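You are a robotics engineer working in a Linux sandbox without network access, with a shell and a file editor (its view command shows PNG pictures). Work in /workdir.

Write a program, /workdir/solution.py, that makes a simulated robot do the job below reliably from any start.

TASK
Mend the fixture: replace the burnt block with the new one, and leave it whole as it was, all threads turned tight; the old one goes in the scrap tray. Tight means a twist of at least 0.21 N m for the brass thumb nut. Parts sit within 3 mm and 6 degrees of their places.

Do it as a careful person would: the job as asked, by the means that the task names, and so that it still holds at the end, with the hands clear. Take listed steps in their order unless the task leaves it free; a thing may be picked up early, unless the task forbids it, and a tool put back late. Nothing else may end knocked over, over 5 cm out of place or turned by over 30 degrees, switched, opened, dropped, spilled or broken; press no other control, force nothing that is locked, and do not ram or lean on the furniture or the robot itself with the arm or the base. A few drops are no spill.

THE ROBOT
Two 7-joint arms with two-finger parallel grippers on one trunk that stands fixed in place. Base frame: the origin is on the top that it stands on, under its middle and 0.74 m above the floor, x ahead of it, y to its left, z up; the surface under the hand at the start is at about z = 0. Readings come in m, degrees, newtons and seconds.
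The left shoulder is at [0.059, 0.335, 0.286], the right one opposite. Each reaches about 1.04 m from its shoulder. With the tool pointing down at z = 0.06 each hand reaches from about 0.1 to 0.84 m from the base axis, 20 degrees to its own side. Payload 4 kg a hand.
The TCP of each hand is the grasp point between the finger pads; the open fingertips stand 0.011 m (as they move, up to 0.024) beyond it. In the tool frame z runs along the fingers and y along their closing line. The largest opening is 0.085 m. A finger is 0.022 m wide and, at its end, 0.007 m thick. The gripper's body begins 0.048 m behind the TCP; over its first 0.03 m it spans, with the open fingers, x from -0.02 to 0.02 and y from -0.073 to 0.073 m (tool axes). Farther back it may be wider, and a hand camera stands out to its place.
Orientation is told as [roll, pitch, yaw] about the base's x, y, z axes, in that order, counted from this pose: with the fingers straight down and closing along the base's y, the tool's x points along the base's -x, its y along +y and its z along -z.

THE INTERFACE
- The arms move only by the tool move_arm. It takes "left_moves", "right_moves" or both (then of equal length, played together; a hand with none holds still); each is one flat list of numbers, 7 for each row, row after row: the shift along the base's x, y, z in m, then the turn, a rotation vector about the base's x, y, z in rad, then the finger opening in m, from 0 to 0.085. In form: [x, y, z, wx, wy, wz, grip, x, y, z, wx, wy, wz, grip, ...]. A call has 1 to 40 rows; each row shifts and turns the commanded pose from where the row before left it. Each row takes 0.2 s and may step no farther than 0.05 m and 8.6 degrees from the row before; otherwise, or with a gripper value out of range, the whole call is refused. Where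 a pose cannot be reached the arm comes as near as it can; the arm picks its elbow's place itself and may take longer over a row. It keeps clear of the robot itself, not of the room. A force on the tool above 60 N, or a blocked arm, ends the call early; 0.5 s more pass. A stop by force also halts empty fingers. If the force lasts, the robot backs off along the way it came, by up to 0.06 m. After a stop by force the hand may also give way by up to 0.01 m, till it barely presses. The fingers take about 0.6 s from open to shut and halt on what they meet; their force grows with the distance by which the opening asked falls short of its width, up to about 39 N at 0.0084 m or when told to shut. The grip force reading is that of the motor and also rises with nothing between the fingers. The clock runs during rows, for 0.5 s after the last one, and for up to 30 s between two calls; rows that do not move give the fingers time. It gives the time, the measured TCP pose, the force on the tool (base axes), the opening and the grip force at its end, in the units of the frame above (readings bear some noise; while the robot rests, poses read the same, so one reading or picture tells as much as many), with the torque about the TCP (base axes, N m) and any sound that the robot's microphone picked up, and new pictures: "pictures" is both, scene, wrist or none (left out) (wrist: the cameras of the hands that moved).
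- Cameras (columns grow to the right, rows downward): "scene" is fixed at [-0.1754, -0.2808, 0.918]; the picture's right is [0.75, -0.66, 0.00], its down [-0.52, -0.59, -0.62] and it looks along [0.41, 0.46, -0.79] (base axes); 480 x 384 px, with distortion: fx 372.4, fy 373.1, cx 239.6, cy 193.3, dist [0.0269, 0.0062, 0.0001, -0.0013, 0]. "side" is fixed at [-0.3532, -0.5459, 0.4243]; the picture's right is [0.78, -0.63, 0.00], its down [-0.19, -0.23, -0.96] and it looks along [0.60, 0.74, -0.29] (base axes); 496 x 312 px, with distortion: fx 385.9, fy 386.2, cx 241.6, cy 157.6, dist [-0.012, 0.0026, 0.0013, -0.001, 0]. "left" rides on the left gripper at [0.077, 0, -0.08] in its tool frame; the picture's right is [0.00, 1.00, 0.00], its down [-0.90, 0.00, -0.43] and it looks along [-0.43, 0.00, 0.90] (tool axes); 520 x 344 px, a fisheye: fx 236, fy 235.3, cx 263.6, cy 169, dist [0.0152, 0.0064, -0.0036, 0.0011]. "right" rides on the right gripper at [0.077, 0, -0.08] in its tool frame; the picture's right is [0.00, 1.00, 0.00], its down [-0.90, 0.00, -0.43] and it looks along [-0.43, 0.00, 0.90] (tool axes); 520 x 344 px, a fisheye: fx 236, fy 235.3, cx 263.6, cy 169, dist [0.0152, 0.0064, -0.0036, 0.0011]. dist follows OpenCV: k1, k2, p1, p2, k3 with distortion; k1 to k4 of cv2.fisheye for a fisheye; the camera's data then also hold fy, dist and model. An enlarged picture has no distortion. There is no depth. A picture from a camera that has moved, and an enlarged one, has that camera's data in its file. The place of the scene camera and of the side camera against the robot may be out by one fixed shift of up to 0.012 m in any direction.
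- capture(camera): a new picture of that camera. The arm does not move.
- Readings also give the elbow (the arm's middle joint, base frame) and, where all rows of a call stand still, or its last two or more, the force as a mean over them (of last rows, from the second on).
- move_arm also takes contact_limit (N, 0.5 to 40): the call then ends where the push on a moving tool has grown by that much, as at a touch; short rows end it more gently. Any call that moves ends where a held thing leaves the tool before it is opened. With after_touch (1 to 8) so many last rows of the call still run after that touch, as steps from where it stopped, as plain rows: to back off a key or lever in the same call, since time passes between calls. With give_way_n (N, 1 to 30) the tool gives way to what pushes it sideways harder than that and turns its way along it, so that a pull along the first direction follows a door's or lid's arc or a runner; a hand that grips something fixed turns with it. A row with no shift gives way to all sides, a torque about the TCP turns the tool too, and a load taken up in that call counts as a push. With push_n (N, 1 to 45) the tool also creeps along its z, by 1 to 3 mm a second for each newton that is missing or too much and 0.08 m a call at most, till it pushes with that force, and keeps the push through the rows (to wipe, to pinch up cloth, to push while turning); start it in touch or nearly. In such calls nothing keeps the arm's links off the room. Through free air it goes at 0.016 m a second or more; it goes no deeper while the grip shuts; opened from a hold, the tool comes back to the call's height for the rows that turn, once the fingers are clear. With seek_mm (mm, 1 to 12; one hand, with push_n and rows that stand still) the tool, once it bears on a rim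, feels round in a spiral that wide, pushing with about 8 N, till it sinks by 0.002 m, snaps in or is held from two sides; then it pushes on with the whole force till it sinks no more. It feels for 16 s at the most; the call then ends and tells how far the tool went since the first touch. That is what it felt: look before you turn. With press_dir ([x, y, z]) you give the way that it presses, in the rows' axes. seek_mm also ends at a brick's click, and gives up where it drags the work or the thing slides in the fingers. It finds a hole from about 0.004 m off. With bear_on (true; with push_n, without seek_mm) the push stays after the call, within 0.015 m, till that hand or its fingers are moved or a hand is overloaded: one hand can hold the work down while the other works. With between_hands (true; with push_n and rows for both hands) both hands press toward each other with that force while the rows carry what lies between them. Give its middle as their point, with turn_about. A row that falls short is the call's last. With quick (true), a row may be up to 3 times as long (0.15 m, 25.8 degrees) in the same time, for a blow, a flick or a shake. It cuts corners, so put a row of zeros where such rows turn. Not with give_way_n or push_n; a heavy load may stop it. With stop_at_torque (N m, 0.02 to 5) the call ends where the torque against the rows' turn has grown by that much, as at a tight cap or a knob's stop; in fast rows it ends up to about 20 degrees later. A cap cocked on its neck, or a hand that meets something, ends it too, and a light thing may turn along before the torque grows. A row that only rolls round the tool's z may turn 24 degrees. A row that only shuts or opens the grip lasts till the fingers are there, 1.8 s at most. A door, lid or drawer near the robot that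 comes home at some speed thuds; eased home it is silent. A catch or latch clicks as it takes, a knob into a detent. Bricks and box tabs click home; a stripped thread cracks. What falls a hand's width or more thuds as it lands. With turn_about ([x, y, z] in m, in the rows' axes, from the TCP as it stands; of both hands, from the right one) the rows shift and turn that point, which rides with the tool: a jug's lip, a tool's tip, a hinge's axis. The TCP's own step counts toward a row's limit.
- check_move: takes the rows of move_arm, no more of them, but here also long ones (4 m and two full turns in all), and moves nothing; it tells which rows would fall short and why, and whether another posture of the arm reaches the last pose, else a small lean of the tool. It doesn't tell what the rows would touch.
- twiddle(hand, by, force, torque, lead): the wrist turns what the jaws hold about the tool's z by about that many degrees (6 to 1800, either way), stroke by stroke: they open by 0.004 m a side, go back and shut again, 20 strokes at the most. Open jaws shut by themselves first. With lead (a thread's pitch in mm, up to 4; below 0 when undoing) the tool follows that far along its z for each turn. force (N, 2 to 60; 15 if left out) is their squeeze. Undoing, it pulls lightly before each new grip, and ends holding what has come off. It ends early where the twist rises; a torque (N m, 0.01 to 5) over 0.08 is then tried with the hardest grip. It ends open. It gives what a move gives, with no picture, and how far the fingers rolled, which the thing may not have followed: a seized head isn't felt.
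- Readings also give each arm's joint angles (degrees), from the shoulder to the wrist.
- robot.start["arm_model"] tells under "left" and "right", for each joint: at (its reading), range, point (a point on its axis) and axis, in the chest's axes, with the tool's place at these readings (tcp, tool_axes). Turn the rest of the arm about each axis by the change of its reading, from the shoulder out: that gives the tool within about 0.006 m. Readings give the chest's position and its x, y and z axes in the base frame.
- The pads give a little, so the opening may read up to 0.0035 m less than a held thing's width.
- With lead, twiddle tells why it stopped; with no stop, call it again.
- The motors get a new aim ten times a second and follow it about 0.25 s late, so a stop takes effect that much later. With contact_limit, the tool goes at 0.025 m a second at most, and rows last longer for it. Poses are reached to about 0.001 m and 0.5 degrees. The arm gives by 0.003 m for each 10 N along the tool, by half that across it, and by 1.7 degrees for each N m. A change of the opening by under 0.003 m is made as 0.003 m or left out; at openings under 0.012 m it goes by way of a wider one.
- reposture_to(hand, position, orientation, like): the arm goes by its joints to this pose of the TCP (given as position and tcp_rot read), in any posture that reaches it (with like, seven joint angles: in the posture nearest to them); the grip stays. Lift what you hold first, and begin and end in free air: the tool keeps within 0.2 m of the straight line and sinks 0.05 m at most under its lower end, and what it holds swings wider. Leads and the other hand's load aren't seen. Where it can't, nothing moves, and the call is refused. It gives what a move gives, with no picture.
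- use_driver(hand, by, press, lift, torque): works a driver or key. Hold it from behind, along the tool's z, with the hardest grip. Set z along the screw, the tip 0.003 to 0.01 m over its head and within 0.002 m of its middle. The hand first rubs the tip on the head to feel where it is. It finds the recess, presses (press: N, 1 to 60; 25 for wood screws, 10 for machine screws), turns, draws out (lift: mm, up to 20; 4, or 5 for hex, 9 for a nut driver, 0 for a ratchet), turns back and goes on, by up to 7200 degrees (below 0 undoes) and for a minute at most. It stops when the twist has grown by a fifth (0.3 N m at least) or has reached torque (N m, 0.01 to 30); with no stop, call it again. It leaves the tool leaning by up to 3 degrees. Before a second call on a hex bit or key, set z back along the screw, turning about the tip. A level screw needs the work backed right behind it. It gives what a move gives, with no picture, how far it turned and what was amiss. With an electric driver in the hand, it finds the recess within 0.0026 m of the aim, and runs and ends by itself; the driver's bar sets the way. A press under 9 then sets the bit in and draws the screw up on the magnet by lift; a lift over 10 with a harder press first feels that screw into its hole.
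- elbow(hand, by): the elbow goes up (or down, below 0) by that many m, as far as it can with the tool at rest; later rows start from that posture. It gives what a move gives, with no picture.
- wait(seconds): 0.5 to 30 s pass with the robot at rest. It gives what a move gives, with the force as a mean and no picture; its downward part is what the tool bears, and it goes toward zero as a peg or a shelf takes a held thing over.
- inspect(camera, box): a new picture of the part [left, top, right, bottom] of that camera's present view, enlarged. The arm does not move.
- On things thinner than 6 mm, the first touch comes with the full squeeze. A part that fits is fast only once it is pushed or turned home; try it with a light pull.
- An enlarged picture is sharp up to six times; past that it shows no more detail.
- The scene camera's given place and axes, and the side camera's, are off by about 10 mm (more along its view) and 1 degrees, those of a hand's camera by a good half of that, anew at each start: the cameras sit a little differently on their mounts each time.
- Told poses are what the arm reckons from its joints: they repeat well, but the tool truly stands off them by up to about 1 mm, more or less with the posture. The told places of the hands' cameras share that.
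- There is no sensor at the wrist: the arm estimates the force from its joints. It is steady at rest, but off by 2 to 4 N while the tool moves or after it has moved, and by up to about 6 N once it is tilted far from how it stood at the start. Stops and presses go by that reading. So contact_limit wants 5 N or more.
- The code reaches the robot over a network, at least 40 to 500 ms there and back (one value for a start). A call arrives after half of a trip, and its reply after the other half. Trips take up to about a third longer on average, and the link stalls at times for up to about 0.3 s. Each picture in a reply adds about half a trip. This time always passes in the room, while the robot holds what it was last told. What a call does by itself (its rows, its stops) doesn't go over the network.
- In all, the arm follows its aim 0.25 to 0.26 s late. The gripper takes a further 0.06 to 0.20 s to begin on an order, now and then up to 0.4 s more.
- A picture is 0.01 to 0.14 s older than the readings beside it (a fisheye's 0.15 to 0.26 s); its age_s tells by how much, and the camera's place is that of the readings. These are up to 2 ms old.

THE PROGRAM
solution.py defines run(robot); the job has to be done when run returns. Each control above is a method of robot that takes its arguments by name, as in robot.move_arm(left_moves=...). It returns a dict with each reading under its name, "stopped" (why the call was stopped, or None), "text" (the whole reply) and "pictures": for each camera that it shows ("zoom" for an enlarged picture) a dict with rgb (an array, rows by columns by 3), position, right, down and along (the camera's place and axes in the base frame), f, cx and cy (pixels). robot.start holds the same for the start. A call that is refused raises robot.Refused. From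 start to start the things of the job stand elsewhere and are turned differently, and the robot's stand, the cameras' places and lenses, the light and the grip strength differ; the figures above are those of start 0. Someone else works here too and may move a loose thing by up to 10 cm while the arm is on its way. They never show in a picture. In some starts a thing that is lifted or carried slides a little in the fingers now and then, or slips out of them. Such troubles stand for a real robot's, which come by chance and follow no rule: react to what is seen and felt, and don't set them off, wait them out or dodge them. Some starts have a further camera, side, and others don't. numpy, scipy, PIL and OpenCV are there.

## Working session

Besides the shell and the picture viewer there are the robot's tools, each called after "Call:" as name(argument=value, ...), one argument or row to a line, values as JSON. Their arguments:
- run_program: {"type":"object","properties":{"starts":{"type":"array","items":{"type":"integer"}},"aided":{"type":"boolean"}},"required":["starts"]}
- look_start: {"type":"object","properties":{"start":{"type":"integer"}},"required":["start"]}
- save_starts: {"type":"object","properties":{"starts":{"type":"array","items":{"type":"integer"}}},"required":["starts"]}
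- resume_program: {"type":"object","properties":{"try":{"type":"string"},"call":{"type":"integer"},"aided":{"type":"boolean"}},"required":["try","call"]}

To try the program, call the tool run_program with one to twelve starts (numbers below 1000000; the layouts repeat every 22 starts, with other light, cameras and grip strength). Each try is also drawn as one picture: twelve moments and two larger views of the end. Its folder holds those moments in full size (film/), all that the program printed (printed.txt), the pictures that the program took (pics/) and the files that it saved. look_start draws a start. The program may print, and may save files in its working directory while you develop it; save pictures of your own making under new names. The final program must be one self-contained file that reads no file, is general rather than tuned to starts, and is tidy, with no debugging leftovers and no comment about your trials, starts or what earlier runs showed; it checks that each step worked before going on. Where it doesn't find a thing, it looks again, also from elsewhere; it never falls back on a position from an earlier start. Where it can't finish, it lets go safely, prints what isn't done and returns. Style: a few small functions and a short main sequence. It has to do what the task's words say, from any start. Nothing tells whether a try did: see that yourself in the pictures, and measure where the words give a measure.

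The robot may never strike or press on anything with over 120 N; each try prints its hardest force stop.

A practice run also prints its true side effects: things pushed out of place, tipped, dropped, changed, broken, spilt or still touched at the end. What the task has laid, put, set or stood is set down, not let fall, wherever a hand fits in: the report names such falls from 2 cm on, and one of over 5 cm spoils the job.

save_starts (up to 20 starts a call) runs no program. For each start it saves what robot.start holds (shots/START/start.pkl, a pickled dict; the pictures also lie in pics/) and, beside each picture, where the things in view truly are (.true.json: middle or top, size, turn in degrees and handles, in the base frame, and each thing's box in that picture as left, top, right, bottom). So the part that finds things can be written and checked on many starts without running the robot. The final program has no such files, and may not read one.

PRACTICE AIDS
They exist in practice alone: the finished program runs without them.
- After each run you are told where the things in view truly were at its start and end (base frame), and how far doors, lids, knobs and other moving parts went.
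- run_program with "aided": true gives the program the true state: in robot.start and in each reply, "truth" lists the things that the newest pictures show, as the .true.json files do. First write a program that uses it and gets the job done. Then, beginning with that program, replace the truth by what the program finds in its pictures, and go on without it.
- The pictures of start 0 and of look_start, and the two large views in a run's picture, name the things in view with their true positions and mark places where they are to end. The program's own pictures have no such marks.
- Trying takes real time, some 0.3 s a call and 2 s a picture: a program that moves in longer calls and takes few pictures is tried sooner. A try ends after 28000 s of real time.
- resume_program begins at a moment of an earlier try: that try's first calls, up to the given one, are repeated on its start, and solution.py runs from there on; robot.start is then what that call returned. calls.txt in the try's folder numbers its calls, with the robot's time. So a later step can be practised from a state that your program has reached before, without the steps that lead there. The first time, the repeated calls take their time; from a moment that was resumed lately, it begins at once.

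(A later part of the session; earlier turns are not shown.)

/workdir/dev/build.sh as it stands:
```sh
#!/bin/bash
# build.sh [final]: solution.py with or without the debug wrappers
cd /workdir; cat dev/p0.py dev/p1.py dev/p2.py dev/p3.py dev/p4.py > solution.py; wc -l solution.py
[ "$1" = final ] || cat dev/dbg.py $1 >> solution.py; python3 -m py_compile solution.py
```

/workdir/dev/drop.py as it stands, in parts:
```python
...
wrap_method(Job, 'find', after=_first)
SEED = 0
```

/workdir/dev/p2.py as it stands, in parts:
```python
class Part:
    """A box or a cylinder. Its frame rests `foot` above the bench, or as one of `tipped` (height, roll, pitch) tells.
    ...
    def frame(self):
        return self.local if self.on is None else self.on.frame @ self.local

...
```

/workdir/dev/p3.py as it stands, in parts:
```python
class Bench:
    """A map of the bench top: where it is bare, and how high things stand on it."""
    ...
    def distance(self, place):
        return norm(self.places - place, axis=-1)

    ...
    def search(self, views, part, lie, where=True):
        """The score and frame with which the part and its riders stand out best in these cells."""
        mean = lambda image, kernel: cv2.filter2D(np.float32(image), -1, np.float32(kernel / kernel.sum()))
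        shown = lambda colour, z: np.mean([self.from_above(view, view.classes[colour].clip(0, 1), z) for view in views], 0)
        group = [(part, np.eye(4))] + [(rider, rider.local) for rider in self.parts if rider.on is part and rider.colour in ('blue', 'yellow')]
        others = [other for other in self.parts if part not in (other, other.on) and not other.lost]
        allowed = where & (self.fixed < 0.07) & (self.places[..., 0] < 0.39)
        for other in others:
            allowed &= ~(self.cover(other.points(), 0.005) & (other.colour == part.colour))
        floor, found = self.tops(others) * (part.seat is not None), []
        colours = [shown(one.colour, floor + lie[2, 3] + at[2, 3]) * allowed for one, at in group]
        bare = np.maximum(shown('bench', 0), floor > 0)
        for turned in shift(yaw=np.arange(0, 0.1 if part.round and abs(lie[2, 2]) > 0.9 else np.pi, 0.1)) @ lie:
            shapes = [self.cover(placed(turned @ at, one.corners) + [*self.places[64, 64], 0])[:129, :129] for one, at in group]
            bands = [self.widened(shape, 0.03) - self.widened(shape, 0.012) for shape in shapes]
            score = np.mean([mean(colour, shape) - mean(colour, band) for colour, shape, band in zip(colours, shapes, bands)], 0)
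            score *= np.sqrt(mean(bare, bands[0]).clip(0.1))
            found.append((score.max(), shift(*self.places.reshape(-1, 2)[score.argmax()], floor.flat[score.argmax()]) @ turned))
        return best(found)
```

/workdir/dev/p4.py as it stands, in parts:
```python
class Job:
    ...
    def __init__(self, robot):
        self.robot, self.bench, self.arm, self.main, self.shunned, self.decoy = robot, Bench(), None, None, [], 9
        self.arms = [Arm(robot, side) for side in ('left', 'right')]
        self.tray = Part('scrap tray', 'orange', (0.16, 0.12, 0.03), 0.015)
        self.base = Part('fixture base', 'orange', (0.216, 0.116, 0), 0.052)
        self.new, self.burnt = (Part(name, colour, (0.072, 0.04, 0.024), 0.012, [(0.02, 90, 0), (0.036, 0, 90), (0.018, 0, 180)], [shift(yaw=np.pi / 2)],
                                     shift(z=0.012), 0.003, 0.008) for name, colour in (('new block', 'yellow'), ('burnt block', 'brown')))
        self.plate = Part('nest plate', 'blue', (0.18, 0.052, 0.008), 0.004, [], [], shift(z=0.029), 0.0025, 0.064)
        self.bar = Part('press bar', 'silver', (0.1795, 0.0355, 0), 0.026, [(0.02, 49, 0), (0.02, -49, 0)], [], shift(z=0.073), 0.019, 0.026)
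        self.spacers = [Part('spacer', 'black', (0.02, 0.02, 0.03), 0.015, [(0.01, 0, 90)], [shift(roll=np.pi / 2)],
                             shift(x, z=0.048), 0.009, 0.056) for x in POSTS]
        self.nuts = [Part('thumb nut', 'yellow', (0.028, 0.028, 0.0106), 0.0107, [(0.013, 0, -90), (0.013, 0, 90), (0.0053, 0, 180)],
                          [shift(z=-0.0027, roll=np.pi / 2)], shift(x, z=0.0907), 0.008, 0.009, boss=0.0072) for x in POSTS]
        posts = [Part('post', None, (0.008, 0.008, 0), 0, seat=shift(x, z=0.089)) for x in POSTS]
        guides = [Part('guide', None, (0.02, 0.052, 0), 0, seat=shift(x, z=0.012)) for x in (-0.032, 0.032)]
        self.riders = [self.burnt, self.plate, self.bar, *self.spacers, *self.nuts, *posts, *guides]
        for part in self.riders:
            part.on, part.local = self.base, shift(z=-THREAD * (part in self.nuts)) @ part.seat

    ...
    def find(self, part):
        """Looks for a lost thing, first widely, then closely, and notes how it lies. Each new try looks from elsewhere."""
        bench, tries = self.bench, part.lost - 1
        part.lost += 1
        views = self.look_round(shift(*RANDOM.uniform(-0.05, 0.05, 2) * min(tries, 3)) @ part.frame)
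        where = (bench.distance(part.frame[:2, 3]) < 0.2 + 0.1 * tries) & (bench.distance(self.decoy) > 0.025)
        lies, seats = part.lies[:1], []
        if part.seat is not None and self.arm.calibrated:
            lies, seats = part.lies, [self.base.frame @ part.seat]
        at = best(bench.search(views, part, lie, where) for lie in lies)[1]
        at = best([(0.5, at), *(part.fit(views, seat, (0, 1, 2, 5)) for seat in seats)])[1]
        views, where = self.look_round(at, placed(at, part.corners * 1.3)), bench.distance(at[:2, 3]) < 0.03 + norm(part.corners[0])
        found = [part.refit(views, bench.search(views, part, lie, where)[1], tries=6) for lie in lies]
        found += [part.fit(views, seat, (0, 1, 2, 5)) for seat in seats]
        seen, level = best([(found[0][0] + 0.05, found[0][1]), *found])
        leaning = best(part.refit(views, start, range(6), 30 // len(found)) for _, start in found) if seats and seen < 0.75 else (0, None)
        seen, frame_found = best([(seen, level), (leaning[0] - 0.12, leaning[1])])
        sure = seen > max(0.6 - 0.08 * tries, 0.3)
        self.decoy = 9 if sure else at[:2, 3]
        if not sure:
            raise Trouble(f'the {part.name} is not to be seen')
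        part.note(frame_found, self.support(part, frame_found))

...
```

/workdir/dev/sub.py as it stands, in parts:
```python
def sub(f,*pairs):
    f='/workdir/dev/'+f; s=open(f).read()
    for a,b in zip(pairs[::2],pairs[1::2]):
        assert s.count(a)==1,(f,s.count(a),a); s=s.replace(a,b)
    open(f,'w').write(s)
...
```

View /workdir/dev/v.png

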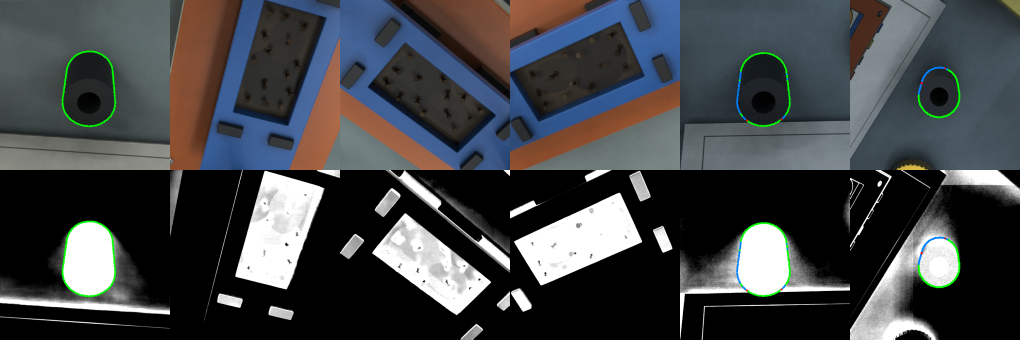

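```bash
cd /workdir/dev; cat > /tmp/e.py <<'EOF'
import sys; sys.path.insert(0,'/workdir/dev')
from sub import *
sub('p3.py',"(other.colour == part.colour))","(other.colour in (part.colour, 'brown')))")
sub('p4.py',"Part('guide', None,","Part('guide', 'black',","self.shunned, self.decoy = robot, Bench(), None, None, [], 9","self.shunned, self.decoys = robot, Bench(), None, None, [], []",
"        where = (bench.distance(part.frame[:2, 3]) < 0.2 + 0.1 * tries) & (bench.distance(self.decoy) > 0.025)\n",
"        where = np.all([bench.distance(part.frame[:2, 3]) < 0.2 + 0.1 * tries, *(bench.distance(decoy) > 0.025 for decoy in self.decoys)], 0)\n",
"        self.decoy = 9 if sure else at[:2, 3]\n","        self.decoys = [] if sure else [*self.decoys[-1:], at[:2, 3]]\n")
sub('drop.py',"SEED = 0","SEED = 1")
EOF
python3 /tmp/e.py; cd ..
python3 dev/mock.py '019_start4' '019_start10'; dev/build.sh dev/drop.py
```

```text
4 rrllllllllllllll [30] ['7/-2', '1/-3', '9/-3'] main le t 1757.1999999999837 troubles [] cpu 31
10 llllllllllllll [30] ['15/2', '2/2', '16/-2'] main le t 1828.400000000006 troubles [] cpu 27
912 solution.py
```

Call:
run_program(
  starts=[30,31,35,37,38,41,46,54],
  aided=true,
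)

```text
start 30: the program ran to its end; ended at 2267 s after 1048 calls; force stops 0; side effects: none; picture: runs/026_start30/film.png
truly, at the start (base frame, m): fixture base middle [0.234, -0.033, 0.071], turned -95.0 degrees; new block middle [-0.005, -0.223, 0.015], turned -71.0 degrees; blue nest plate middle [0.234, -0.033, 0.083], turned -95.0 degrees; black spacer middle [0.241, 0.042, 0.1], turned -95.0 degrees; black spacer middle [0.227, -0.108, 0.1], turned -95.0 degrees; press bar middle [0.234, -0.033, 0.112], turned -95.0 degrees; brass thumb nut middle [0.241, 0.042, 0.133], turned -95.0 degrees; brass thumb nut middle [0.227, -0.108, 0.133], turned -95.0 degrees; burnt block middle [0.234, -0.033, 0.067], turned -95.0 degrees; scrap tray top [0.235, -0.31, 0.004], turned -90.0 degrees; third third small parts cabinet drawer middle [0.565, -0.249, 0.412], slid to 0.0 (shut 0.0, open 0.125); bottom third small parts cabinet drawer middle [0.565, -0.249, 0.339], slid to 0.0 (shut 0.0, open 0.125); bottom left small parts cabinet drawer middle [0.565, -0.055, 0.339], slid to 0.0 (shut 0.0, open 0.125); third right small parts cabinet drawer middle [0.565, -0.346, 0.412], slid to 0.0 (shut 0.0, open 0.125); bottom right small parts cabinet drawer middle [0.565, -0.346, 0.339], slid to 0.0 (shut 0.0, open 0.125); third left small parts cabinet drawer middle [0.565, -0.055, 0.412], slid to 0.0 (shut 0.0, open 0.125)
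truly, at the end (base frame, m): fixture base middle [0.233, -0.033, 0.071], turned -95.0 degrees; new block middle [0.233, -0.034, 0.067], turned 85.0 degrees; blue nest plate middle [0.234, -0.033, 0.083], turned 85.0 degrees; black spacer middle [0.24, 0.042, 0.1], turned -68.0 degrees; black spacer middle [0.226, -0.108, 0.1], turned -62.0 degrees; press bar middle [0.233, -0.033, 0.128], turned -95.0 degrees; brass thumb nut middle [0.24, 0.042, 0.14], turned -39.0 degrees; brass thumb nut middle [0.226, -0.108, 0.14], turned -27.0 degrees; burnt block middle [0.235, -0.295, 0.019], turned -120.0 degrees; scrap tray top [0.235, -0.31, 0.004], turned -90.0 degrees; top right small parts cabinet drawer middle [0.565, -0.346, 0.558], slid to 0.0 (shut 0.0, open 0.125); top third small parts cabinet drawer middle [0.565, -0.249, 0.558], slid to 0.0 (shut 0.0, open 0.125); second right small parts cabinet drawer middle [0.565, -0.346, 0.485], slid to 0.0 (shut 0.0, open 0.125); second third small parts cabinet drawer middle [0.565, -0.249, 0.485], slid to 0.0 (shut 0.0, open 0.125); top second small parts cabinet drawer middle [0.565, -0.152, 0.558], slid to 0.0 (shut 0.0, open 0.125); second second small parts cabinet drawer middle [0.565, -0.152, 0.485], slid to 0.0 (shut 0.0, open 0.125)
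truly, parts that move: third third small parts cabinet drawer slides from 0 (shut) to 125 (open) mm: 0 at the start, 0 to 0 on the way, 0 at the end; bottom third small parts cabinet drawer slides from 0 (shut) to 125 (open) mm: 0 at the start, 0 to 0 on the way, 0 at the end; bottom left small parts cabinet drawer slides from 0 (shut) to 125 (open) mm: 0 at the start, 0 to 0 on the way, 0 at the end; third right small parts cabinet drawer slides from 0 (shut) to 125 (open) mm: 0 at the start, 0 to 0 on the way, 0 at the end; bottom right small parts cabinet drawer slides from 0 (shut) to 125 (open) mm: 0 at the start, 0 to 0 on the way, 0 at the end; third left small parts cabinet drawer slides from 0 (shut) to 125 (open) mm: 0 at the start, 0 to 0 on the way, 0 at the end; second third small parts cabinet drawer slides from 0 (shut) to 125 (open) mm: 0 at the start, 0 to 0 on the way, 0 at the end; second right small parts cabinet drawer slides from 0 (shut) to 125 (open) mm: 0 at the start, 0 to 0 on the way, 0 at the end
t 2266.6 troubles ['the arm was stopped on its way', 'the arm was stopped on its way', 'the press bar is not to be seen', 'the press bar is not where it was', 'the press bar is not to be seen', 'the press bar is not to be seen', 'the press bar does not rest where it was', 'the press bar is not to be seen']

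start 31: the program ran to its end; ended at 2307 s after 1415 calls; force stops 0; side effects: pressed on parts cabinet with the arm or base; picture: runs/026_start31/film.png
truly, at the start (base frame, m): fixture base middle [0.151, 0.117, 0.071], turned -81.0 degrees; new block middle [0.108, -0.189, 0.015], turned -65.0 degrees; blue nest plate middle [0.151, 0.117, 0.083], turned -81.0 degrees; black spacer middle [0.139, 0.192, 0.1], turned -81.0 degrees; black spacer middle [0.162, 0.043, 0.1], turned -81.0 degrees; press bar middle [0.151, 0.117, 0.112], turned -81.0 degrees; brass thumb nut middle [0.139, 0.192, 0.133], turned -81.0 degrees; brass thumb nut middle [0.162, 0.043, 0.133], turned -81.0 degrees; burnt block middle [0.151, 0.117, 0.067], turned -81.0 degrees; scrap tray top [0.235, -0.26, 0.004], turned -90.0 degrees; bottom left small parts cabinet drawer middle [0.565, -0.005, 0.339], slid to 0.0 (shut 0.0, open 0.125); third left small parts cabinet drawer middle [0.565, -0.005, 0.412], slid to 0.0 (shut 0.0, open 0.125); bottom second small parts cabinet drawer middle [0.565, -0.102, 0.339], slid to 0.0 (shut 0.0, open 0.125); third second small parts cabinet drawer middle [0.565, -0.102, 0.412], slid to 0.0 (shut 0.0, open 0.125); second left small parts cabinet drawer middle [0.565, -0.005, 0.485], slid to 0.0 (shut 0.0, open 0.125); second second small parts cabinet drawer middle [0.565, -0.102, 0.485], slid to 0.0 (shut 0.0, open 0.125)
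truly, at the end (base frame, m): fixture base middle [0.152, 0.118, 0.071], turned -83.0 degrees; new block middle [0.275, -0.13, 0.015], turned 15.0 degrees; blue nest plate middle [0.152, 0.118, 0.083], turned -83.0 degrees; black spacer middle [0.289, -0.423, 0.009], turned 170.0 degrees; black spacer middle [0.162, 0.044, 0.1], turned -83.0 degrees; press bar middle [-0.005, 0.168, 0.013], turned 75.0 degrees; brass thumb nut middle [0.223, 0.274, 0.008], turned 70.0 degrees; brass thumb nut middle [0.195, 0.058, 0.065], turned -81.0 degrees; burnt block middle [0.152, 0.118, 0.067], turned -83.0 degrees; scrap tray top [0.236, -0.264, 0.004], turned -90.0 degrees; scrap tray middle [0.236, -0.264, 0.015], turned -90.0 degrees; leaflet middle [0.444, 0.077, 0.133], turned -79.0 degrees; top right small parts cabinet drawer middle [0.565, -0.296, 0.558], slid to 0.0 (shut 0.0, open 0.125); top third small parts cabinet drawer middle [0.565, -0.199, 0.558], slid to 0.0 (shut 0.0, open 0.125); second right small parts cabinet drawer middle [0.565, -0.296, 0.485], slid to -0.0 (shut 0.0, open 0.125); second third small parts cabinet drawer middle [0.565, -0.199, 0.485], slid to 0.0 (shut 0.0, open 0.125)
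truly, parts that move: bottom left small parts cabinet drawer slides from 0 (shut) to 125 (open) mm: 0 at the start, 0 to 0 on the way, 0 at the end; third left small parts cabinet drawer slides from 0 (shut) to 125 (open) mm: 0 at the start, 0 to 0 on the way, 0 at the end; bottom second small parts cabinet drawer slides from 0 (shut) to 125 (open) mm: 0 at the start, 0 to 0 on the way, -0 at the end; third second small parts cabinet drawer slides from 0 (shut) to 125 (open) mm: 0 at the start, 0 to 0 on the way, 0 at the end; second left small parts cabinet drawer slides from 0 (shut) to 125 (open) mm: 0 at the start, 0 to 0 on the way, 0 at the end; second second small parts cabinet drawer slides from 0 (shut) to 125 (open) mm: 0 at the start, 0 to 0 on the way, 0 at the end; second right small parts cabinet drawer slides from 0 (shut) to 125 (open) mm: 0 at the start, 0 to 0 on the way, -0 at the end; third right small parts cabinet drawer slides from 0 (shut) to 125 (open) mm: 0 at the start, 0 to 0 on the way, 0 at the end
The fixture is not mended: stop
t 2306.7 troubles ['the arm was stopped on its way', 'the arm was stopped on its way', 'the arm was stopped on its way', 'the arm was stopped on its way', 'there is no way to move the thumb nut', 'the thumb nut is not to be seen', 'the thumb nut is not to be seen', 'the thumb nut is not to be seen']

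start 35: the program ran to its end; ended at 2687 s after 1446 calls; force stops 0; side effects: none; picture: runs/026_start35/film.png
truly, at the start (base frame, m): fixture base middle [0.219, 0.119, 0.071], turned -80.0 degrees; new block middle [0.104, -0.185, 0.015], turned -103.0 degrees; blue nest plate middle [0.219, 0.119, 0.083], turned -80.0 degrees; black spacer middle [0.205, 0.192, 0.1], turned -80.0 degrees; black spacer middle [0.232, 0.045, 0.1], turned -80.0 degrees; press bar middle [0.219, 0.119, 0.112], turned -80.0 degrees; brass thumb nut middle [0.205, 0.192, 0.133], turned -80.0 degrees; brass thumb nut middle [0.232, 0.045, 0.133], turned -80.0 degrees; burnt block middle [0.219, 0.119, 0.067], turned -80.0 degrees; scrap tray top [0.235, -0.21, 0.004], turned -90.0 degrees; bottom second small parts cabinet drawer middle [0.565, -0.052, 0.339], slid to 0.0 (shut 0.0, open 0.125); third second small parts cabinet drawer middle [0.565, -0.052, 0.412], slid to 0.0 (shut 0.0, open 0.125); bottom third small parts cabinet drawer middle [0.565, -0.149, 0.339], slid to 0.0 (shut 0.0, open 0.125); third third small parts cabinet drawer middle [0.565, -0.149, 0.412], slid to 0.0 (shut 0.0, open 0.125); bottom left small parts cabinet drawer middle [0.565, 0.045, 0.339], slid to 0.0 (shut 0.0, open 0.125); third left small parts cabinet drawer middle [0.565, 0.045, 0.412], slid to 0.0 (shut 0.0, open 0.125)
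truly, at the end (base frame, m): fixture base middle [0.219, 0.119, 0.071], turned -80.0 degrees; new block middle [0.22, 0.118, 0.067], turned -80.0 degrees; blue nest plate middle [0.177, 0.134, 0.071], turned 100.0 degrees; black spacer middle [-0.005, 0.168, 0.015], turned -66.0 degrees; black spacer middle [0.307, -0.379, 0.009], turned -166.0 degrees; press bar middle [0.363, 0.173, 0.013], turned -91.0 degrees; brass thumb nut middle [0.222, 0.29, 0.008], turned -90.0 degrees; brass thumb nut middle [0.293, -0.024, 0.008], turned 41.0 degrees; burnt block middle [0.245, -0.212, 0.019], turned 179.0 degrees; scrap tray top [0.235, -0.21, 0.004], turned -90.0 degrees; top left small parts cabinet drawer middle [0.565, 0.045, 0.558], slid to 0.0 (shut 0.0, open 0.125); scrap tray middle [0.235, -0.21, 0.015], turned -90.0 degrees; leaflet middle [0.478, 0.026, 0.133], turned -91.0 degrees; second left small parts cabinet drawer middle [0.565, 0.045, 0.485], slid to 0.0 (shut 0.0, open 0.125)
truly, parts that move: bottom second small parts cabinet drawer slides from 0 (shut) to 125 (open) mm: 0 at the start, 0 to 0 on the way, 0 at the end; third second small parts cabinet drawer slides from 0 (shut) to 125 (open) mm: 0 at the start, 0 to 0 on the way, 0 at the end; bottom third small parts cabinet drawer slides from 0 (shut) to 125 (open) mm: 0 at the start, 0 to 0 on the way, 0 at the end; third third small parts cabinet drawer slides from 0 (shut) to 125 (open) mm: 0 at the start, 0 to 0 on the way, 0 at the end; bottom left small parts cabinet drawer slides from 0 (shut) to 125 (open) mm: 0 at the start, 0 to 0 on the way, 0 at the end; third left small parts cabinet drawer slides from 0 (shut) to 125 (open) mm: 0 at the start, 0 to 0 on the way, 0 at the end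; second right small parts cabinet drawer slides from 0 (shut) to 125 (open) mm: 0 at the start, 0 to 0 on the way, 0 at the end; third right small parts cabinet drawer slides from 0 (shut) to 125 (open) mm: 0 at the start, 0 to 0 on the way, 0 at the end
DROP thumb nut undo [0.2321 0.0457 0.179 ]
DROP spacer put [ 0.2578 -0.3816  0.2379]
DROP spacer put [ 0.3047 -0.3662  0.0946]
DROP nest plate pick [0.1653 0.1507 0.0895]
The fixture is not mended: stop
t 2686.7 troubles ['the arm was stopped on its way', 'the arm was stopped on its way', 'the arm was stopped on its way', 'the arm was stopped on its way', 'the arm was stopped on its way', 'the arm was stopped on its way', 'the arm was stopped on its way', 'the arm was stopped on its way']

start 37: the program ran to its end; ended at 2399 s after 1196 calls; force stops 0; side effects: none; picture: runs/026_start37/film.png
truly, at the start (base frame, m): fixture base middle [0.175, 0.144, 0.071], turned -49.0 degrees; new block middle [0.066, -0.198, 0.015], turned -117.0 degrees; blue nest plate middle [0.175, 0.144, 0.083], turned -49.0 degrees; black spacer middle [0.125, 0.2, 0.1], turned -49.0 degrees; black spacer middle [0.224, 0.087, 0.1], turned -49.0 degrees; press bar middle [0.175, 0.144, 0.112], turned -49.0 degrees; brass thumb nut middle [0.125, 0.2, 0.133], turned -49.0 degrees; brass thumb nut middle [0.224, 0.087, 0.133], turned -49.0 degrees; burnt block middle [0.175, 0.144, 0.067], turned -49.0 degrees; scrap tray top [0.22, -0.121, 0.004], turned 69.0 degrees; bottom left small parts cabinet drawer middle [0.565, 0.045, 0.339], slid to 0.0 (shut 0.0, open 0.125); third left small parts cabinet drawer middle [0.565, 0.045, 0.412], slid to 0.0 (shut 0.0, open 0.125); bottom second small parts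 cabinet drawer middle [0.565, -0.052, 0.339], slid to 0.0 (shut 0.0, open 0.125); second left small parts cabinet drawer middle [0.565, 0.045, 0.485], slid to 0.0 (shut 0.0, open 0.125); third second small parts cabinet drawer middle [0.565, -0.052, 0.412], slid to 0.0 (shut 0.0, open 0.125); second second small parts cabinet drawer middle [0.565, -0.052, 0.485], slid to 0.0 (shut 0.0, open 0.125)
truly, at the end (base frame, m): fixture base middle [0.174, 0.143, 0.071], turned -49.0 degrees; new block middle [0.174, 0.143, 0.067], turned 131.0 degrees; blue nest plate middle [0.174, 0.143, 0.083], turned -49.0 degrees; black spacer middle [0.125, 0.2, 0.1], turned 19.0 degrees; black spacer middle [0.223, 0.086, 0.1], turned -51.0 degrees; press bar middle [0.174, 0.143, 0.112], turned 131.0 degrees; brass thumb nut middle [0.029, 0.131, 0.008], turned -124.0 degrees; brass thumb nut middle [0.328, 0.014, 0.008], turned -171.0 degrees; burnt block middle [0.236, -0.077, 0.019], turned -16.0 degrees; scrap tray top [0.22, -0.121, 0.004], turned 69.0 degrees; top right small parts cabinet drawer middle [0.565, -0.246, 0.558], slid to 0.0 (shut 0.0, open 0.125); second right small parts cabinet drawer middle [0.565, -0.246, 0.485], slid to 0.0 (shut 0.0, open 0.125); top third small parts cabinet drawer middle [0.565, -0.149, 0.558], slid to 0.0 (shut 0.0, open 0.125); second third small parts cabinet drawer middle [0.565, -0.149, 0.485], slid to 0.0 (shut 0.0, open 0.125); third right small parts cabinet drawer middle [0.565, -0.246, 0.412], slid to 0.0 (shut 0.0, open 0.125); top second small parts cabinet drawer middle [0.565, -0.052, 0.558], slid to 0.0 (shut 0.0, open 0.125)
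truly, parts that move: bottom left small parts cabinet drawer slides from 0 (shut) to 125 (open) mm: 0 at the start, 0 to 0 on the way, 0 at the end; third left small parts cabinet drawer slides from 0 (shut) to 125 (open) mm: 0 at the start, 0 to 0 on the way, 0 at the end; bottom second small parts cabinet drawer slides from 0 (shut) to 125 (open) mm: 0 at the start, 0 to 0 on the way, 0 at the end; second left small parts cabinet drawer slides from 0 (shut) to 125 (open) mm: 0 at the start, 0 to 0 on the way, 0 at the end; third second small parts cabinet drawer slides from 0 (shut) to 125 (open) mm: 0 at the start, 0 to 0 on the way, 0 at the end; second second small parts cabinet drawer slides from 0 (shut) to 125 (open) mm: 0 at the start, 0 to 0 on the way, 0 at the end; third right small parts cabinet drawer slides from 0 (shut) to 125 (open) mm: 0 at the start, 0 to 0 on the way, 0 at the end; bottom right small parts cabinet drawer slides from 0 (shut) to 125 (open) mm: 0 at the start, 0 to 0 on the way, 0 at the end
t 2398.9 troubles ['the arm was stopped on its way', 'the arm was stopped on its way', 'the arm was stopped on its way', 'the arm was stopped on its way', 'the arm was stopped on its way', 'the fingers missed the nest plate', 'the arm was stopped on its way', 'the arm was stopped on its way']

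start 38: the program ran to its end; ended at 1375 s after 768 calls; force stops 0; side effects: none; picture: runs/026_start38/film.png
truly, at the start (base frame, m): fixture base middle [0.156, 0.146, 0.071], turned -96.0 degrees; new block middle [0.01, -0.199, 0.015], turned -84.0 degrees; blue nest plate middle [0.156, 0.146, 0.083], turned -96.0 degrees; black spacer middle [0.165, 0.22, 0.1], turned -96.0 degrees; black spacer middle [0.148, 0.071, 0.1], turned -96.0 degrees; press bar middle [0.156, 0.146, 0.112], turned -96.0 degrees; brass thumb nut middle [0.165, 0.22, 0.133], turned -96.0 degrees; brass thumb nut middle [0.148, 0.071, 0.133], turned -96.0 degrees; burnt block middle [0.156, 0.146, 0.067], turned -96.0 degrees; scrap tray top [0.277, -0.117, 0.004], turned -94.0 degrees; bottom left small parts cabinet drawer middle [0.565, -0.055, 0.339], slid to 0.0 (shut 0.0, open 0.125); third left small parts cabinet drawer middle [0.565, -0.055, 0.412], slid to 0.0 (shut 0.0, open 0.125); second left small parts cabinet drawer middle [0.565, -0.055, 0.485], slid to 0.0 (shut 0.0, open 0.125); bottom second small parts cabinet drawer middle [0.565, -0.152, 0.339], slid to 0.0 (shut 0.0, open 0.125); third second small parts cabinet drawer middle [0.565, -0.152, 0.412], slid to 0.0 (shut 0.0, open 0.125); leaflet middle [0.497, 0.03, 0.133], turned -93.0 degrees
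truly, at the end (base frame, m): fixture base middle [0.156, 0.145, 0.071], turned -97.0 degrees; new block middle [0.134, -0.06, 0.015], turned 15.0 degrees; blue nest plate middle [0.156, 0.145, 0.083], turned -97.0 degrees; black spacer middle [0.164, 0.22, 0.1], turned -97.0 degrees; black spacer middle [0.147, 0.071, 0.1], turned -97.0 degrees; press bar middle [0.156, 0.145, 0.112], turned -97.0 degrees; brass thumb nut middle [0.164, 0.22, 0.133], turned -97.0 degrees; brass thumb nut middle [0.335, -0.465, 0.008], turned 60.0 degrees; burnt block middle [0.156, 0.145, 0.067], turned -97.0 degrees; scrap tray top [0.277, -0.117, 0.004], turned -94.0 degrees; scrap tray middle [0.277, -0.117, 0.015], turned -94.0 degrees; leaflet middle [0.497, 0.03, 0.133], turned -93.0 degrees; bottom left small parts cabinet drawer middle [0.565, -0.055, 0.339], slid to 0.0 (shut 0.0, open 0.125); bottom second small parts cabinet drawer middle [0.565, -0.152, 0.339], slid to 0.0 (shut 0.0, open 0.125)
truly, parts that move: bottom left small parts cabinet drawer slides from 0 (shut) to 125 (open) mm: 0 at the start, 0 to 0 on the way, 0 at the end; third left small parts cabinet drawer slides from 0 (shut) to 125 (open) mm: 0 at the start, 0 to 0 on the way, 0 at the end; second left small parts cabinet drawer slides from 0 (shut) to 125 (open) mm: 0 at the start, 0 to 0 on the way, 0 at the end; bottom second small parts cabinet drawer slides from 0 (shut) to 125 (open) mm: 0 at the start, 0 to 0 on the way, 0 at the end; third second small parts cabinet drawer slides from 0 (shut) to 125 (open) mm: 0 at the start, 0 to 0 on the way, 0 at the end; third right small parts cabinet drawer slides from 0 (shut) to 125 (open) mm: 0 at the start, 0 to 0 on the way, 0 at the end; third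 third small parts cabinet drawer slides from 0 (shut) to 125 (open) mm: 0 at the start, 0 to 0 on the way, 0 at the end; bottom right small parts cabinet drawer slides from 0 (shut) to 125 (open) mm: 0 at the start, 0 to 0 on the way, 0 at the end
The fixture is not mended: stop
t 1374.3 troubles ['the arm was stopped on its way', 'the arm was stopped on its way', 'the arm was stopped on its way', 'the arm was stopped on its way', 'the arm was stopped on its way', 'the arm was stopped on its way', 'the arm was stopped on its way', 'the arm was stopped on its way']

start 41: the program ran to its end; ended at 3806 s after 1926 calls; force stops 0; side effects: none; picture: runs/026_start41/film.png
truly, at the start (base frame, m): fixture base middle [0.167, 0.029, 0.071], turned -119.0 degrees; new block middle [0.08, -0.208, 0.015], turned -110.0 degrees; blue nest plate middle [0.167, 0.029, 0.083], turned -119.0 degrees; black spacer middle [0.204, 0.095, 0.1], turned -119.0 degrees; black spacer middle [0.131, -0.037, 0.1], turned -119.0 degrees; press bar middle [0.167, 0.029, 0.112], turned -119.0 degrees; brass thumb nut middle [0.204, 0.095, 0.133], turned -119.0 degrees; brass thumb nut middle [0.131, -0.037, 0.133], turned -119.0 degrees; burnt block middle [0.167, 0.029, 0.067], turned -119.0 degrees; scrap tray top [0.235, -0.21, 0.004], turned -90.0 degrees; bottom right small parts cabinet drawer middle [0.565, -0.246, 0.339], slid to 0.0 (shut 0.0, open 0.125); third right small parts cabinet drawer middle [0.565, -0.246, 0.412], slid to 0.0 (shut 0.0, open 0.125); bottom third small parts cabinet drawer middle [0.565, -0.149, 0.339], slid to 0.0 (shut 0.0, open 0.125); third third small parts cabinet drawer middle [0.565, -0.149, 0.412], slid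 to 0.0 (shut 0.0, open 0.125); second right small parts cabinet drawer middle [0.565, -0.246, 0.485], slid to 0.0 (shut 0.0, open 0.125); third left small parts cabinet drawer middle [0.565, 0.045, 0.412], slid to 0.0 (shut 0.0, open 0.125)
truly, at the end (base frame, m): 
truly, parts that move: bottom right small parts cabinet drawer slides from 0 (shut) to 125 (open) mm: 0 at the start, 0 to 0 on the way, 0 at the end; third right small parts cabinet drawer slides from 0 (shut) to 125 (open) mm: 0 at the start, 0 to 0 on the way, 0 at the end; bottom third small parts cabinet drawer slides from 0 (shut) to 125 (open) mm: 0 at the start, 0 to 0 on the way, 0 at the end; third third small parts cabinet drawer slides from 0 (shut) to 125 (open) mm: 0 at the start, 0 to 0 on the way, 0 at the end; second right small parts cabinet drawer slides from 0 (shut) to 125 (open) mm: 0 at the start, 0 to 0 on the way, 0 at the end; third left small parts cabinet drawer slides from 0 (shut) to 125 (open) mm: 0 at the start, 0 to 0 on the way, 0 at the end; second third small parts cabinet drawer slides from 0 (shut) to 125 (open) mm: 0 at the start, 0 to 0 on the way, 0 at the end; top right small parts cabinet drawer slides from 0 (shut) to 125 (open) mm: 0 at the start, 0 to 0 on the way, 0 at the end
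The fixture is not mended: stop
t 3805.5 troubles ['there is no way to move the new block', 'there is no way to move the new block', 'there is no way to move the new block', 'there is no way to move the new block', 'there is no way to move the new block', 'there is no way to move the new block', 'there is no way to move the new block', 'there is no way to move the new block']

start 46: the program ran to its end; ended at 3872 s after 1958 calls; force stops 1, the hardest at 60 N; side effects: none; picture: runs/026_start46/film.png
truly, at the start (base frame, m): fixture base middle [0.151, 0.572, 0.071], turned -79.0 degrees; new block middle [0.293, 0.425, 0.015], turned 60.0 degrees; blue nest plate middle [0.151, 0.572, 0.083], turned -79.0 degrees; black spacer middle [0.137, 0.645, 0.1], turned -79.0 degrees; black spacer middle [0.166, 0.498, 0.1], turned -79.0 degrees; press bar middle [0.151, 0.572, 0.112], turned -79.0 degrees; brass thumb nut middle [0.137, 0.645, 0.133], turned -79.0 degrees; brass thumb nut middle [0.166, 0.498, 0.133], turned -79.0 degrees; burnt block middle [0.151, 0.572, 0.067], turned -79.0 degrees; scrap tray top [0.095, 0.174, 0.004], turned 96.0 degrees; bottom right small parts cabinet drawer middle [0.565, 0.154, 0.339], slid to 0.0 (shut 0.0, open 0.125); third right small parts cabinet drawer middle [0.565, 0.154, 0.412], slid to 0.0 (shut 0.0, open 0.125); bottom third small parts cabinet drawer middle [0.565, 0.251, 0.339], slid to 0.0 (shut 0.0, open 0.125); third third small parts cabinet drawer middle [0.565, 0.251, 0.412], slid to 0.0 (shut 0.0, open 0.125); second third small parts cabinet drawer middle [0.565, 0.251, 0.485], slid to 0.0 (shut 0.0, open 0.125); bottom second small parts cabinet drawer middle [0.565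, 0.348, 0.339], slid to 0.0 (shut 0.0, open 0.125)
truly, at the end (base frame, m): fixture base middle [0.144, 0.566, 0.071], turned -84.0 degrees; new block middle [0.311, 0.027, 0.015], turned 0.0 degrees; blue nest plate middle [0.144, 0.566, 0.083], turned -84.0 degrees; black spacer middle [0.135, 0.64, 0.1], turned -84.0 degrees; black spacer middle [0.152, 0.491, 0.1], turned -84.0 degrees; press bar middle [0.143, 0.566, 0.126], turned -84.0 degrees; brass thumb nut middle [0.153, 0.797, 0.008], turned -67.0 degrees; brass thumb nut middle [0.152, 0.491, 0.14], turned -168.0 degrees; burnt block middle [0.144, 0.566, 0.067], turned -84.0 degrees; scrap tray top [0.095, 0.174, 0.004], turned 96.0 degrees; yellow flat plug middle [0.133, -0.068, 0.005], turned -90.0 degrees; yellow barrel plug middle [0.133, -0.108, 0.006], turned -90.0 degrees; blue flat plug middle [0.133, -0.16, 0.005], turned -90.0 degrees; scrap tray middle [0.095, 0.174, 0.015], turned 96.0 degrees; blue barrel plug middle [0.133, -0.2, 0.006], turned -90.0 degrees; yellow lead middle [0.042, -0.089, 0.002]
truly, parts that move: bottom right small parts cabinet drawer slides from 0 (shut) to 125 (open) mm: 0 at the start, 0 to 0 on the way, 0 at the end; third right small parts cabinet drawer slides from 0 (shut) to 125 (open) mm: 0 at the start, 0 to 0 on the way, -0 at the end; bottom third small parts cabinet drawer slides from 0 (shut) to 125 (open) mm: 0 at the start, 0 to 0 on the way, 0 at the end; third third small parts cabinet drawer slides from 0 (shut) to 125 (open) mm: 0 at the start, 0 to 0 on the way, -0 at the end; second third small parts cabinet drawer slides from 0 (shut) to 125 (open) mm: 0 at the start, 0 to 0 on the way, 0 at the end; bottom second small parts cabinet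 drawer slides from 0 (shut) to 125 (open) mm: 0 at the start, 0 to 0 on the way, 0 at the end; second second small parts cabinet drawer slides from 0 (shut) to 125 (open) mm: 0 at the start, 0 to 0 on the way, 0 at the end; third second small parts cabinet drawer slides from 0 (shut) to 125 (open) mm: 0 at the start, 0 to 0 on the way, 0 at the end
DROP thumb nut pick [0.1503 0.7811 0.0401]
The fixture is not mended: stop
t 3872.1 troubles ['the new block has been moved', 'the arm was stopped on its way', 'the thumb nut did not come away', 'the thumb nut did not come away', 'the thumb nut did not come away', 'the thumb nut did not come away', 'the thumb nut did not come away', 'the thumb nut did not come away']

start 54: the program ran to its end; ended at 2863 s after 1676 calls; force stops 0; side effects: fx nut0 on the floor; picture: runs/026_start54/film.png
truly, at the start (base frame, m): fixture base middle [0.202, -0.086, 0.071], turned 107.0 degrees; new block middle [-0.012, -0.132, 0.015], turned 168.0 degrees; blue nest plate middle [0.202, -0.086, 0.083], turned 107.0 degrees; black spacer middle [0.225, -0.158, 0.1], turned 107.0 degrees; black spacer middle [0.18, -0.014, 0.1], turned 107.0 degrees; press bar middle [0.202, -0.086, 0.112], turned 107.0 degrees; brass thumb nut middle [0.225, -0.158, 0.133], turned 107.0 degrees; brass thumb nut middle [0.18, -0.014, 0.133], turned 107.0 degrees; burnt block middle [0.202, -0.086, 0.067], turned 107.0 degrees; scrap tray top [0.015, 0.16, 0.004], turned 90.0 degrees
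truly, at the end (base frame, m): fixture base middle [0.202, -0.086, 0.071], turned 107.0 degrees; new block middle [0.223, 0.31, 0.02], turned -180.0 degrees; blue nest plate middle [0.102, -0.153, 0.006], turned 93.0 degrees; black spacer middle [0.223, -0.253, 0.015], turned 92.0 degrees; black spacer middle [-0.039, -0.2, 0.015], turned -180.0 degrees; press bar middle [0.205, 0.098, 0.013], turned 165.0 degrees; brass thumb nut middle [-0.008, -0.05, -0.727], turned -123.0 degrees; brass thumb nut middle [0.183, -0.305, 0.008], turned 45.0 degrees; burnt block middle [0.013, 0.147, 0.019], turned -90.0 degrees; scrap tray top [0.015, 0.16, 0.004], turned 90.0 degrees; yellow lead middle [0.208, 0.439, 0.002]; yellow flat plug middle [0.117, 0.418, 0.005], turned 90.0 degrees; yellow barrel plug middle [0.117, 0.458, 0.006], turned 90.0 degrees; blue lead middle [0.208, 0.53, 0.002]; blue flat plug middle [0.117, 0.51, 0.005], turned 90.0 degrees; blue barrel plug middle [0.117, 0.55, 0.006], turned 90.0 degrees
truly, parts that move: bottom right small parts cabinet drawer slides from 0 (shut) to 125 (open) mm: 0 at the start, 0 to 0 on the way, 0 at the end; bottom third small parts cabinet drawer slides from 0 (shut) to 125 (open) mm: 0 at the start, 0 to 0 on the way, 0 at the end; bottom left small parts cabinet drawer slides from 0 (shut) to 125 (open) mm: 0 at the start, 0 to 0 on the way, 0 at the end; bottom second small parts cabinet drawer slides from 0 (shut) to 125 (open) mm: 0 at the start, 0 to 0 on the way, 0 at the end; third left small parts cabinet drawer slides from 0 (shut) to 125 (open) mm: 0 at the start, 0 to 0 on the way, 0 at the end; third second small parts cabinet drawer slides from 0 (shut) to 125 (open) mm: 0 at the start, 0 to 0 on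 the way, 0 at the end
The fixture is not mended: stop
t 2862.6 troubles ['the arm was stopped on its way', 'the thumb nut did not come away', 'the thumb nut is not to be seen', 'the arm was stopped on its way', 'the arm was stopped on its way', 'the arm was stopped on its way', 'the thumb nut is not to be seen', 'the thumb nut is not to be seen']
```

```bash
cd /workdir; ls; ls runs; wc -l dev/p*.py; cat dev/build.sh
```

```text
__pycache__
dev
pics
runs
shots
solution.py
start0
003_start0
004_start0
005_start0
006_start0
007_start0
008_start0
009_start0
010_start0
011_start1
011_start13
011_start15
011_start19
011_start4
011_start8
012_start0
012_start10
012_start11
012_start15
012_start16
012_start18
012_start2
012_start21
012_start3
012_start5
012_start6
012_start9
013_start0
013_start10
013_start2
013_start5
014_start0
014_start10
014_start2
014_start5
015_start10
016_start0
016_start1
016_start10
016_start12
016_start13
016_start2
016_start4
016_start5
016_start7
016_start8
017_start2
018_start2
019_start0
019_start10
019_start12
019_start13
019_start14
019_start17
019_start2
019_start4
019_start5
019_start8
020_start0
020_start10
020_start13
020_start14
020_start2
020_start4
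021_start2
022_start2
023_start2
024_start1
024_start10
024_start12
024_start3
024_start4
024_start5
024_start6
024_start7
025_start22
025_start23
025_start25
025_start26
025_start27
025_start28
025_start29
025_start32
025_start33
025_start34
025_start36
025_start40
026_start30
026_start31
026_start35
026_start37
026_start38
026_start41
026_start46
026_start54
   90 dev/p0.py
  127 dev/p1.py
  130 dev/p2.py
  110 dev/p3.py
  455 dev/p4.py
  154 dev/p_arm.py
   23 dev/post.py
 1089 total
#!/bin/bash
# build.sh [final]: solution.py with or without the debug wrappers
cd /workdir; cat dev/p0.py dev/p1.py dev/p2.py dev/p3.py dev/p4.py > solution.py; wc -l solution.py
[ "$1" = final ] || cat dev/dbg.py $1 >> solution.py; python3 -m py_compile solution.py
```

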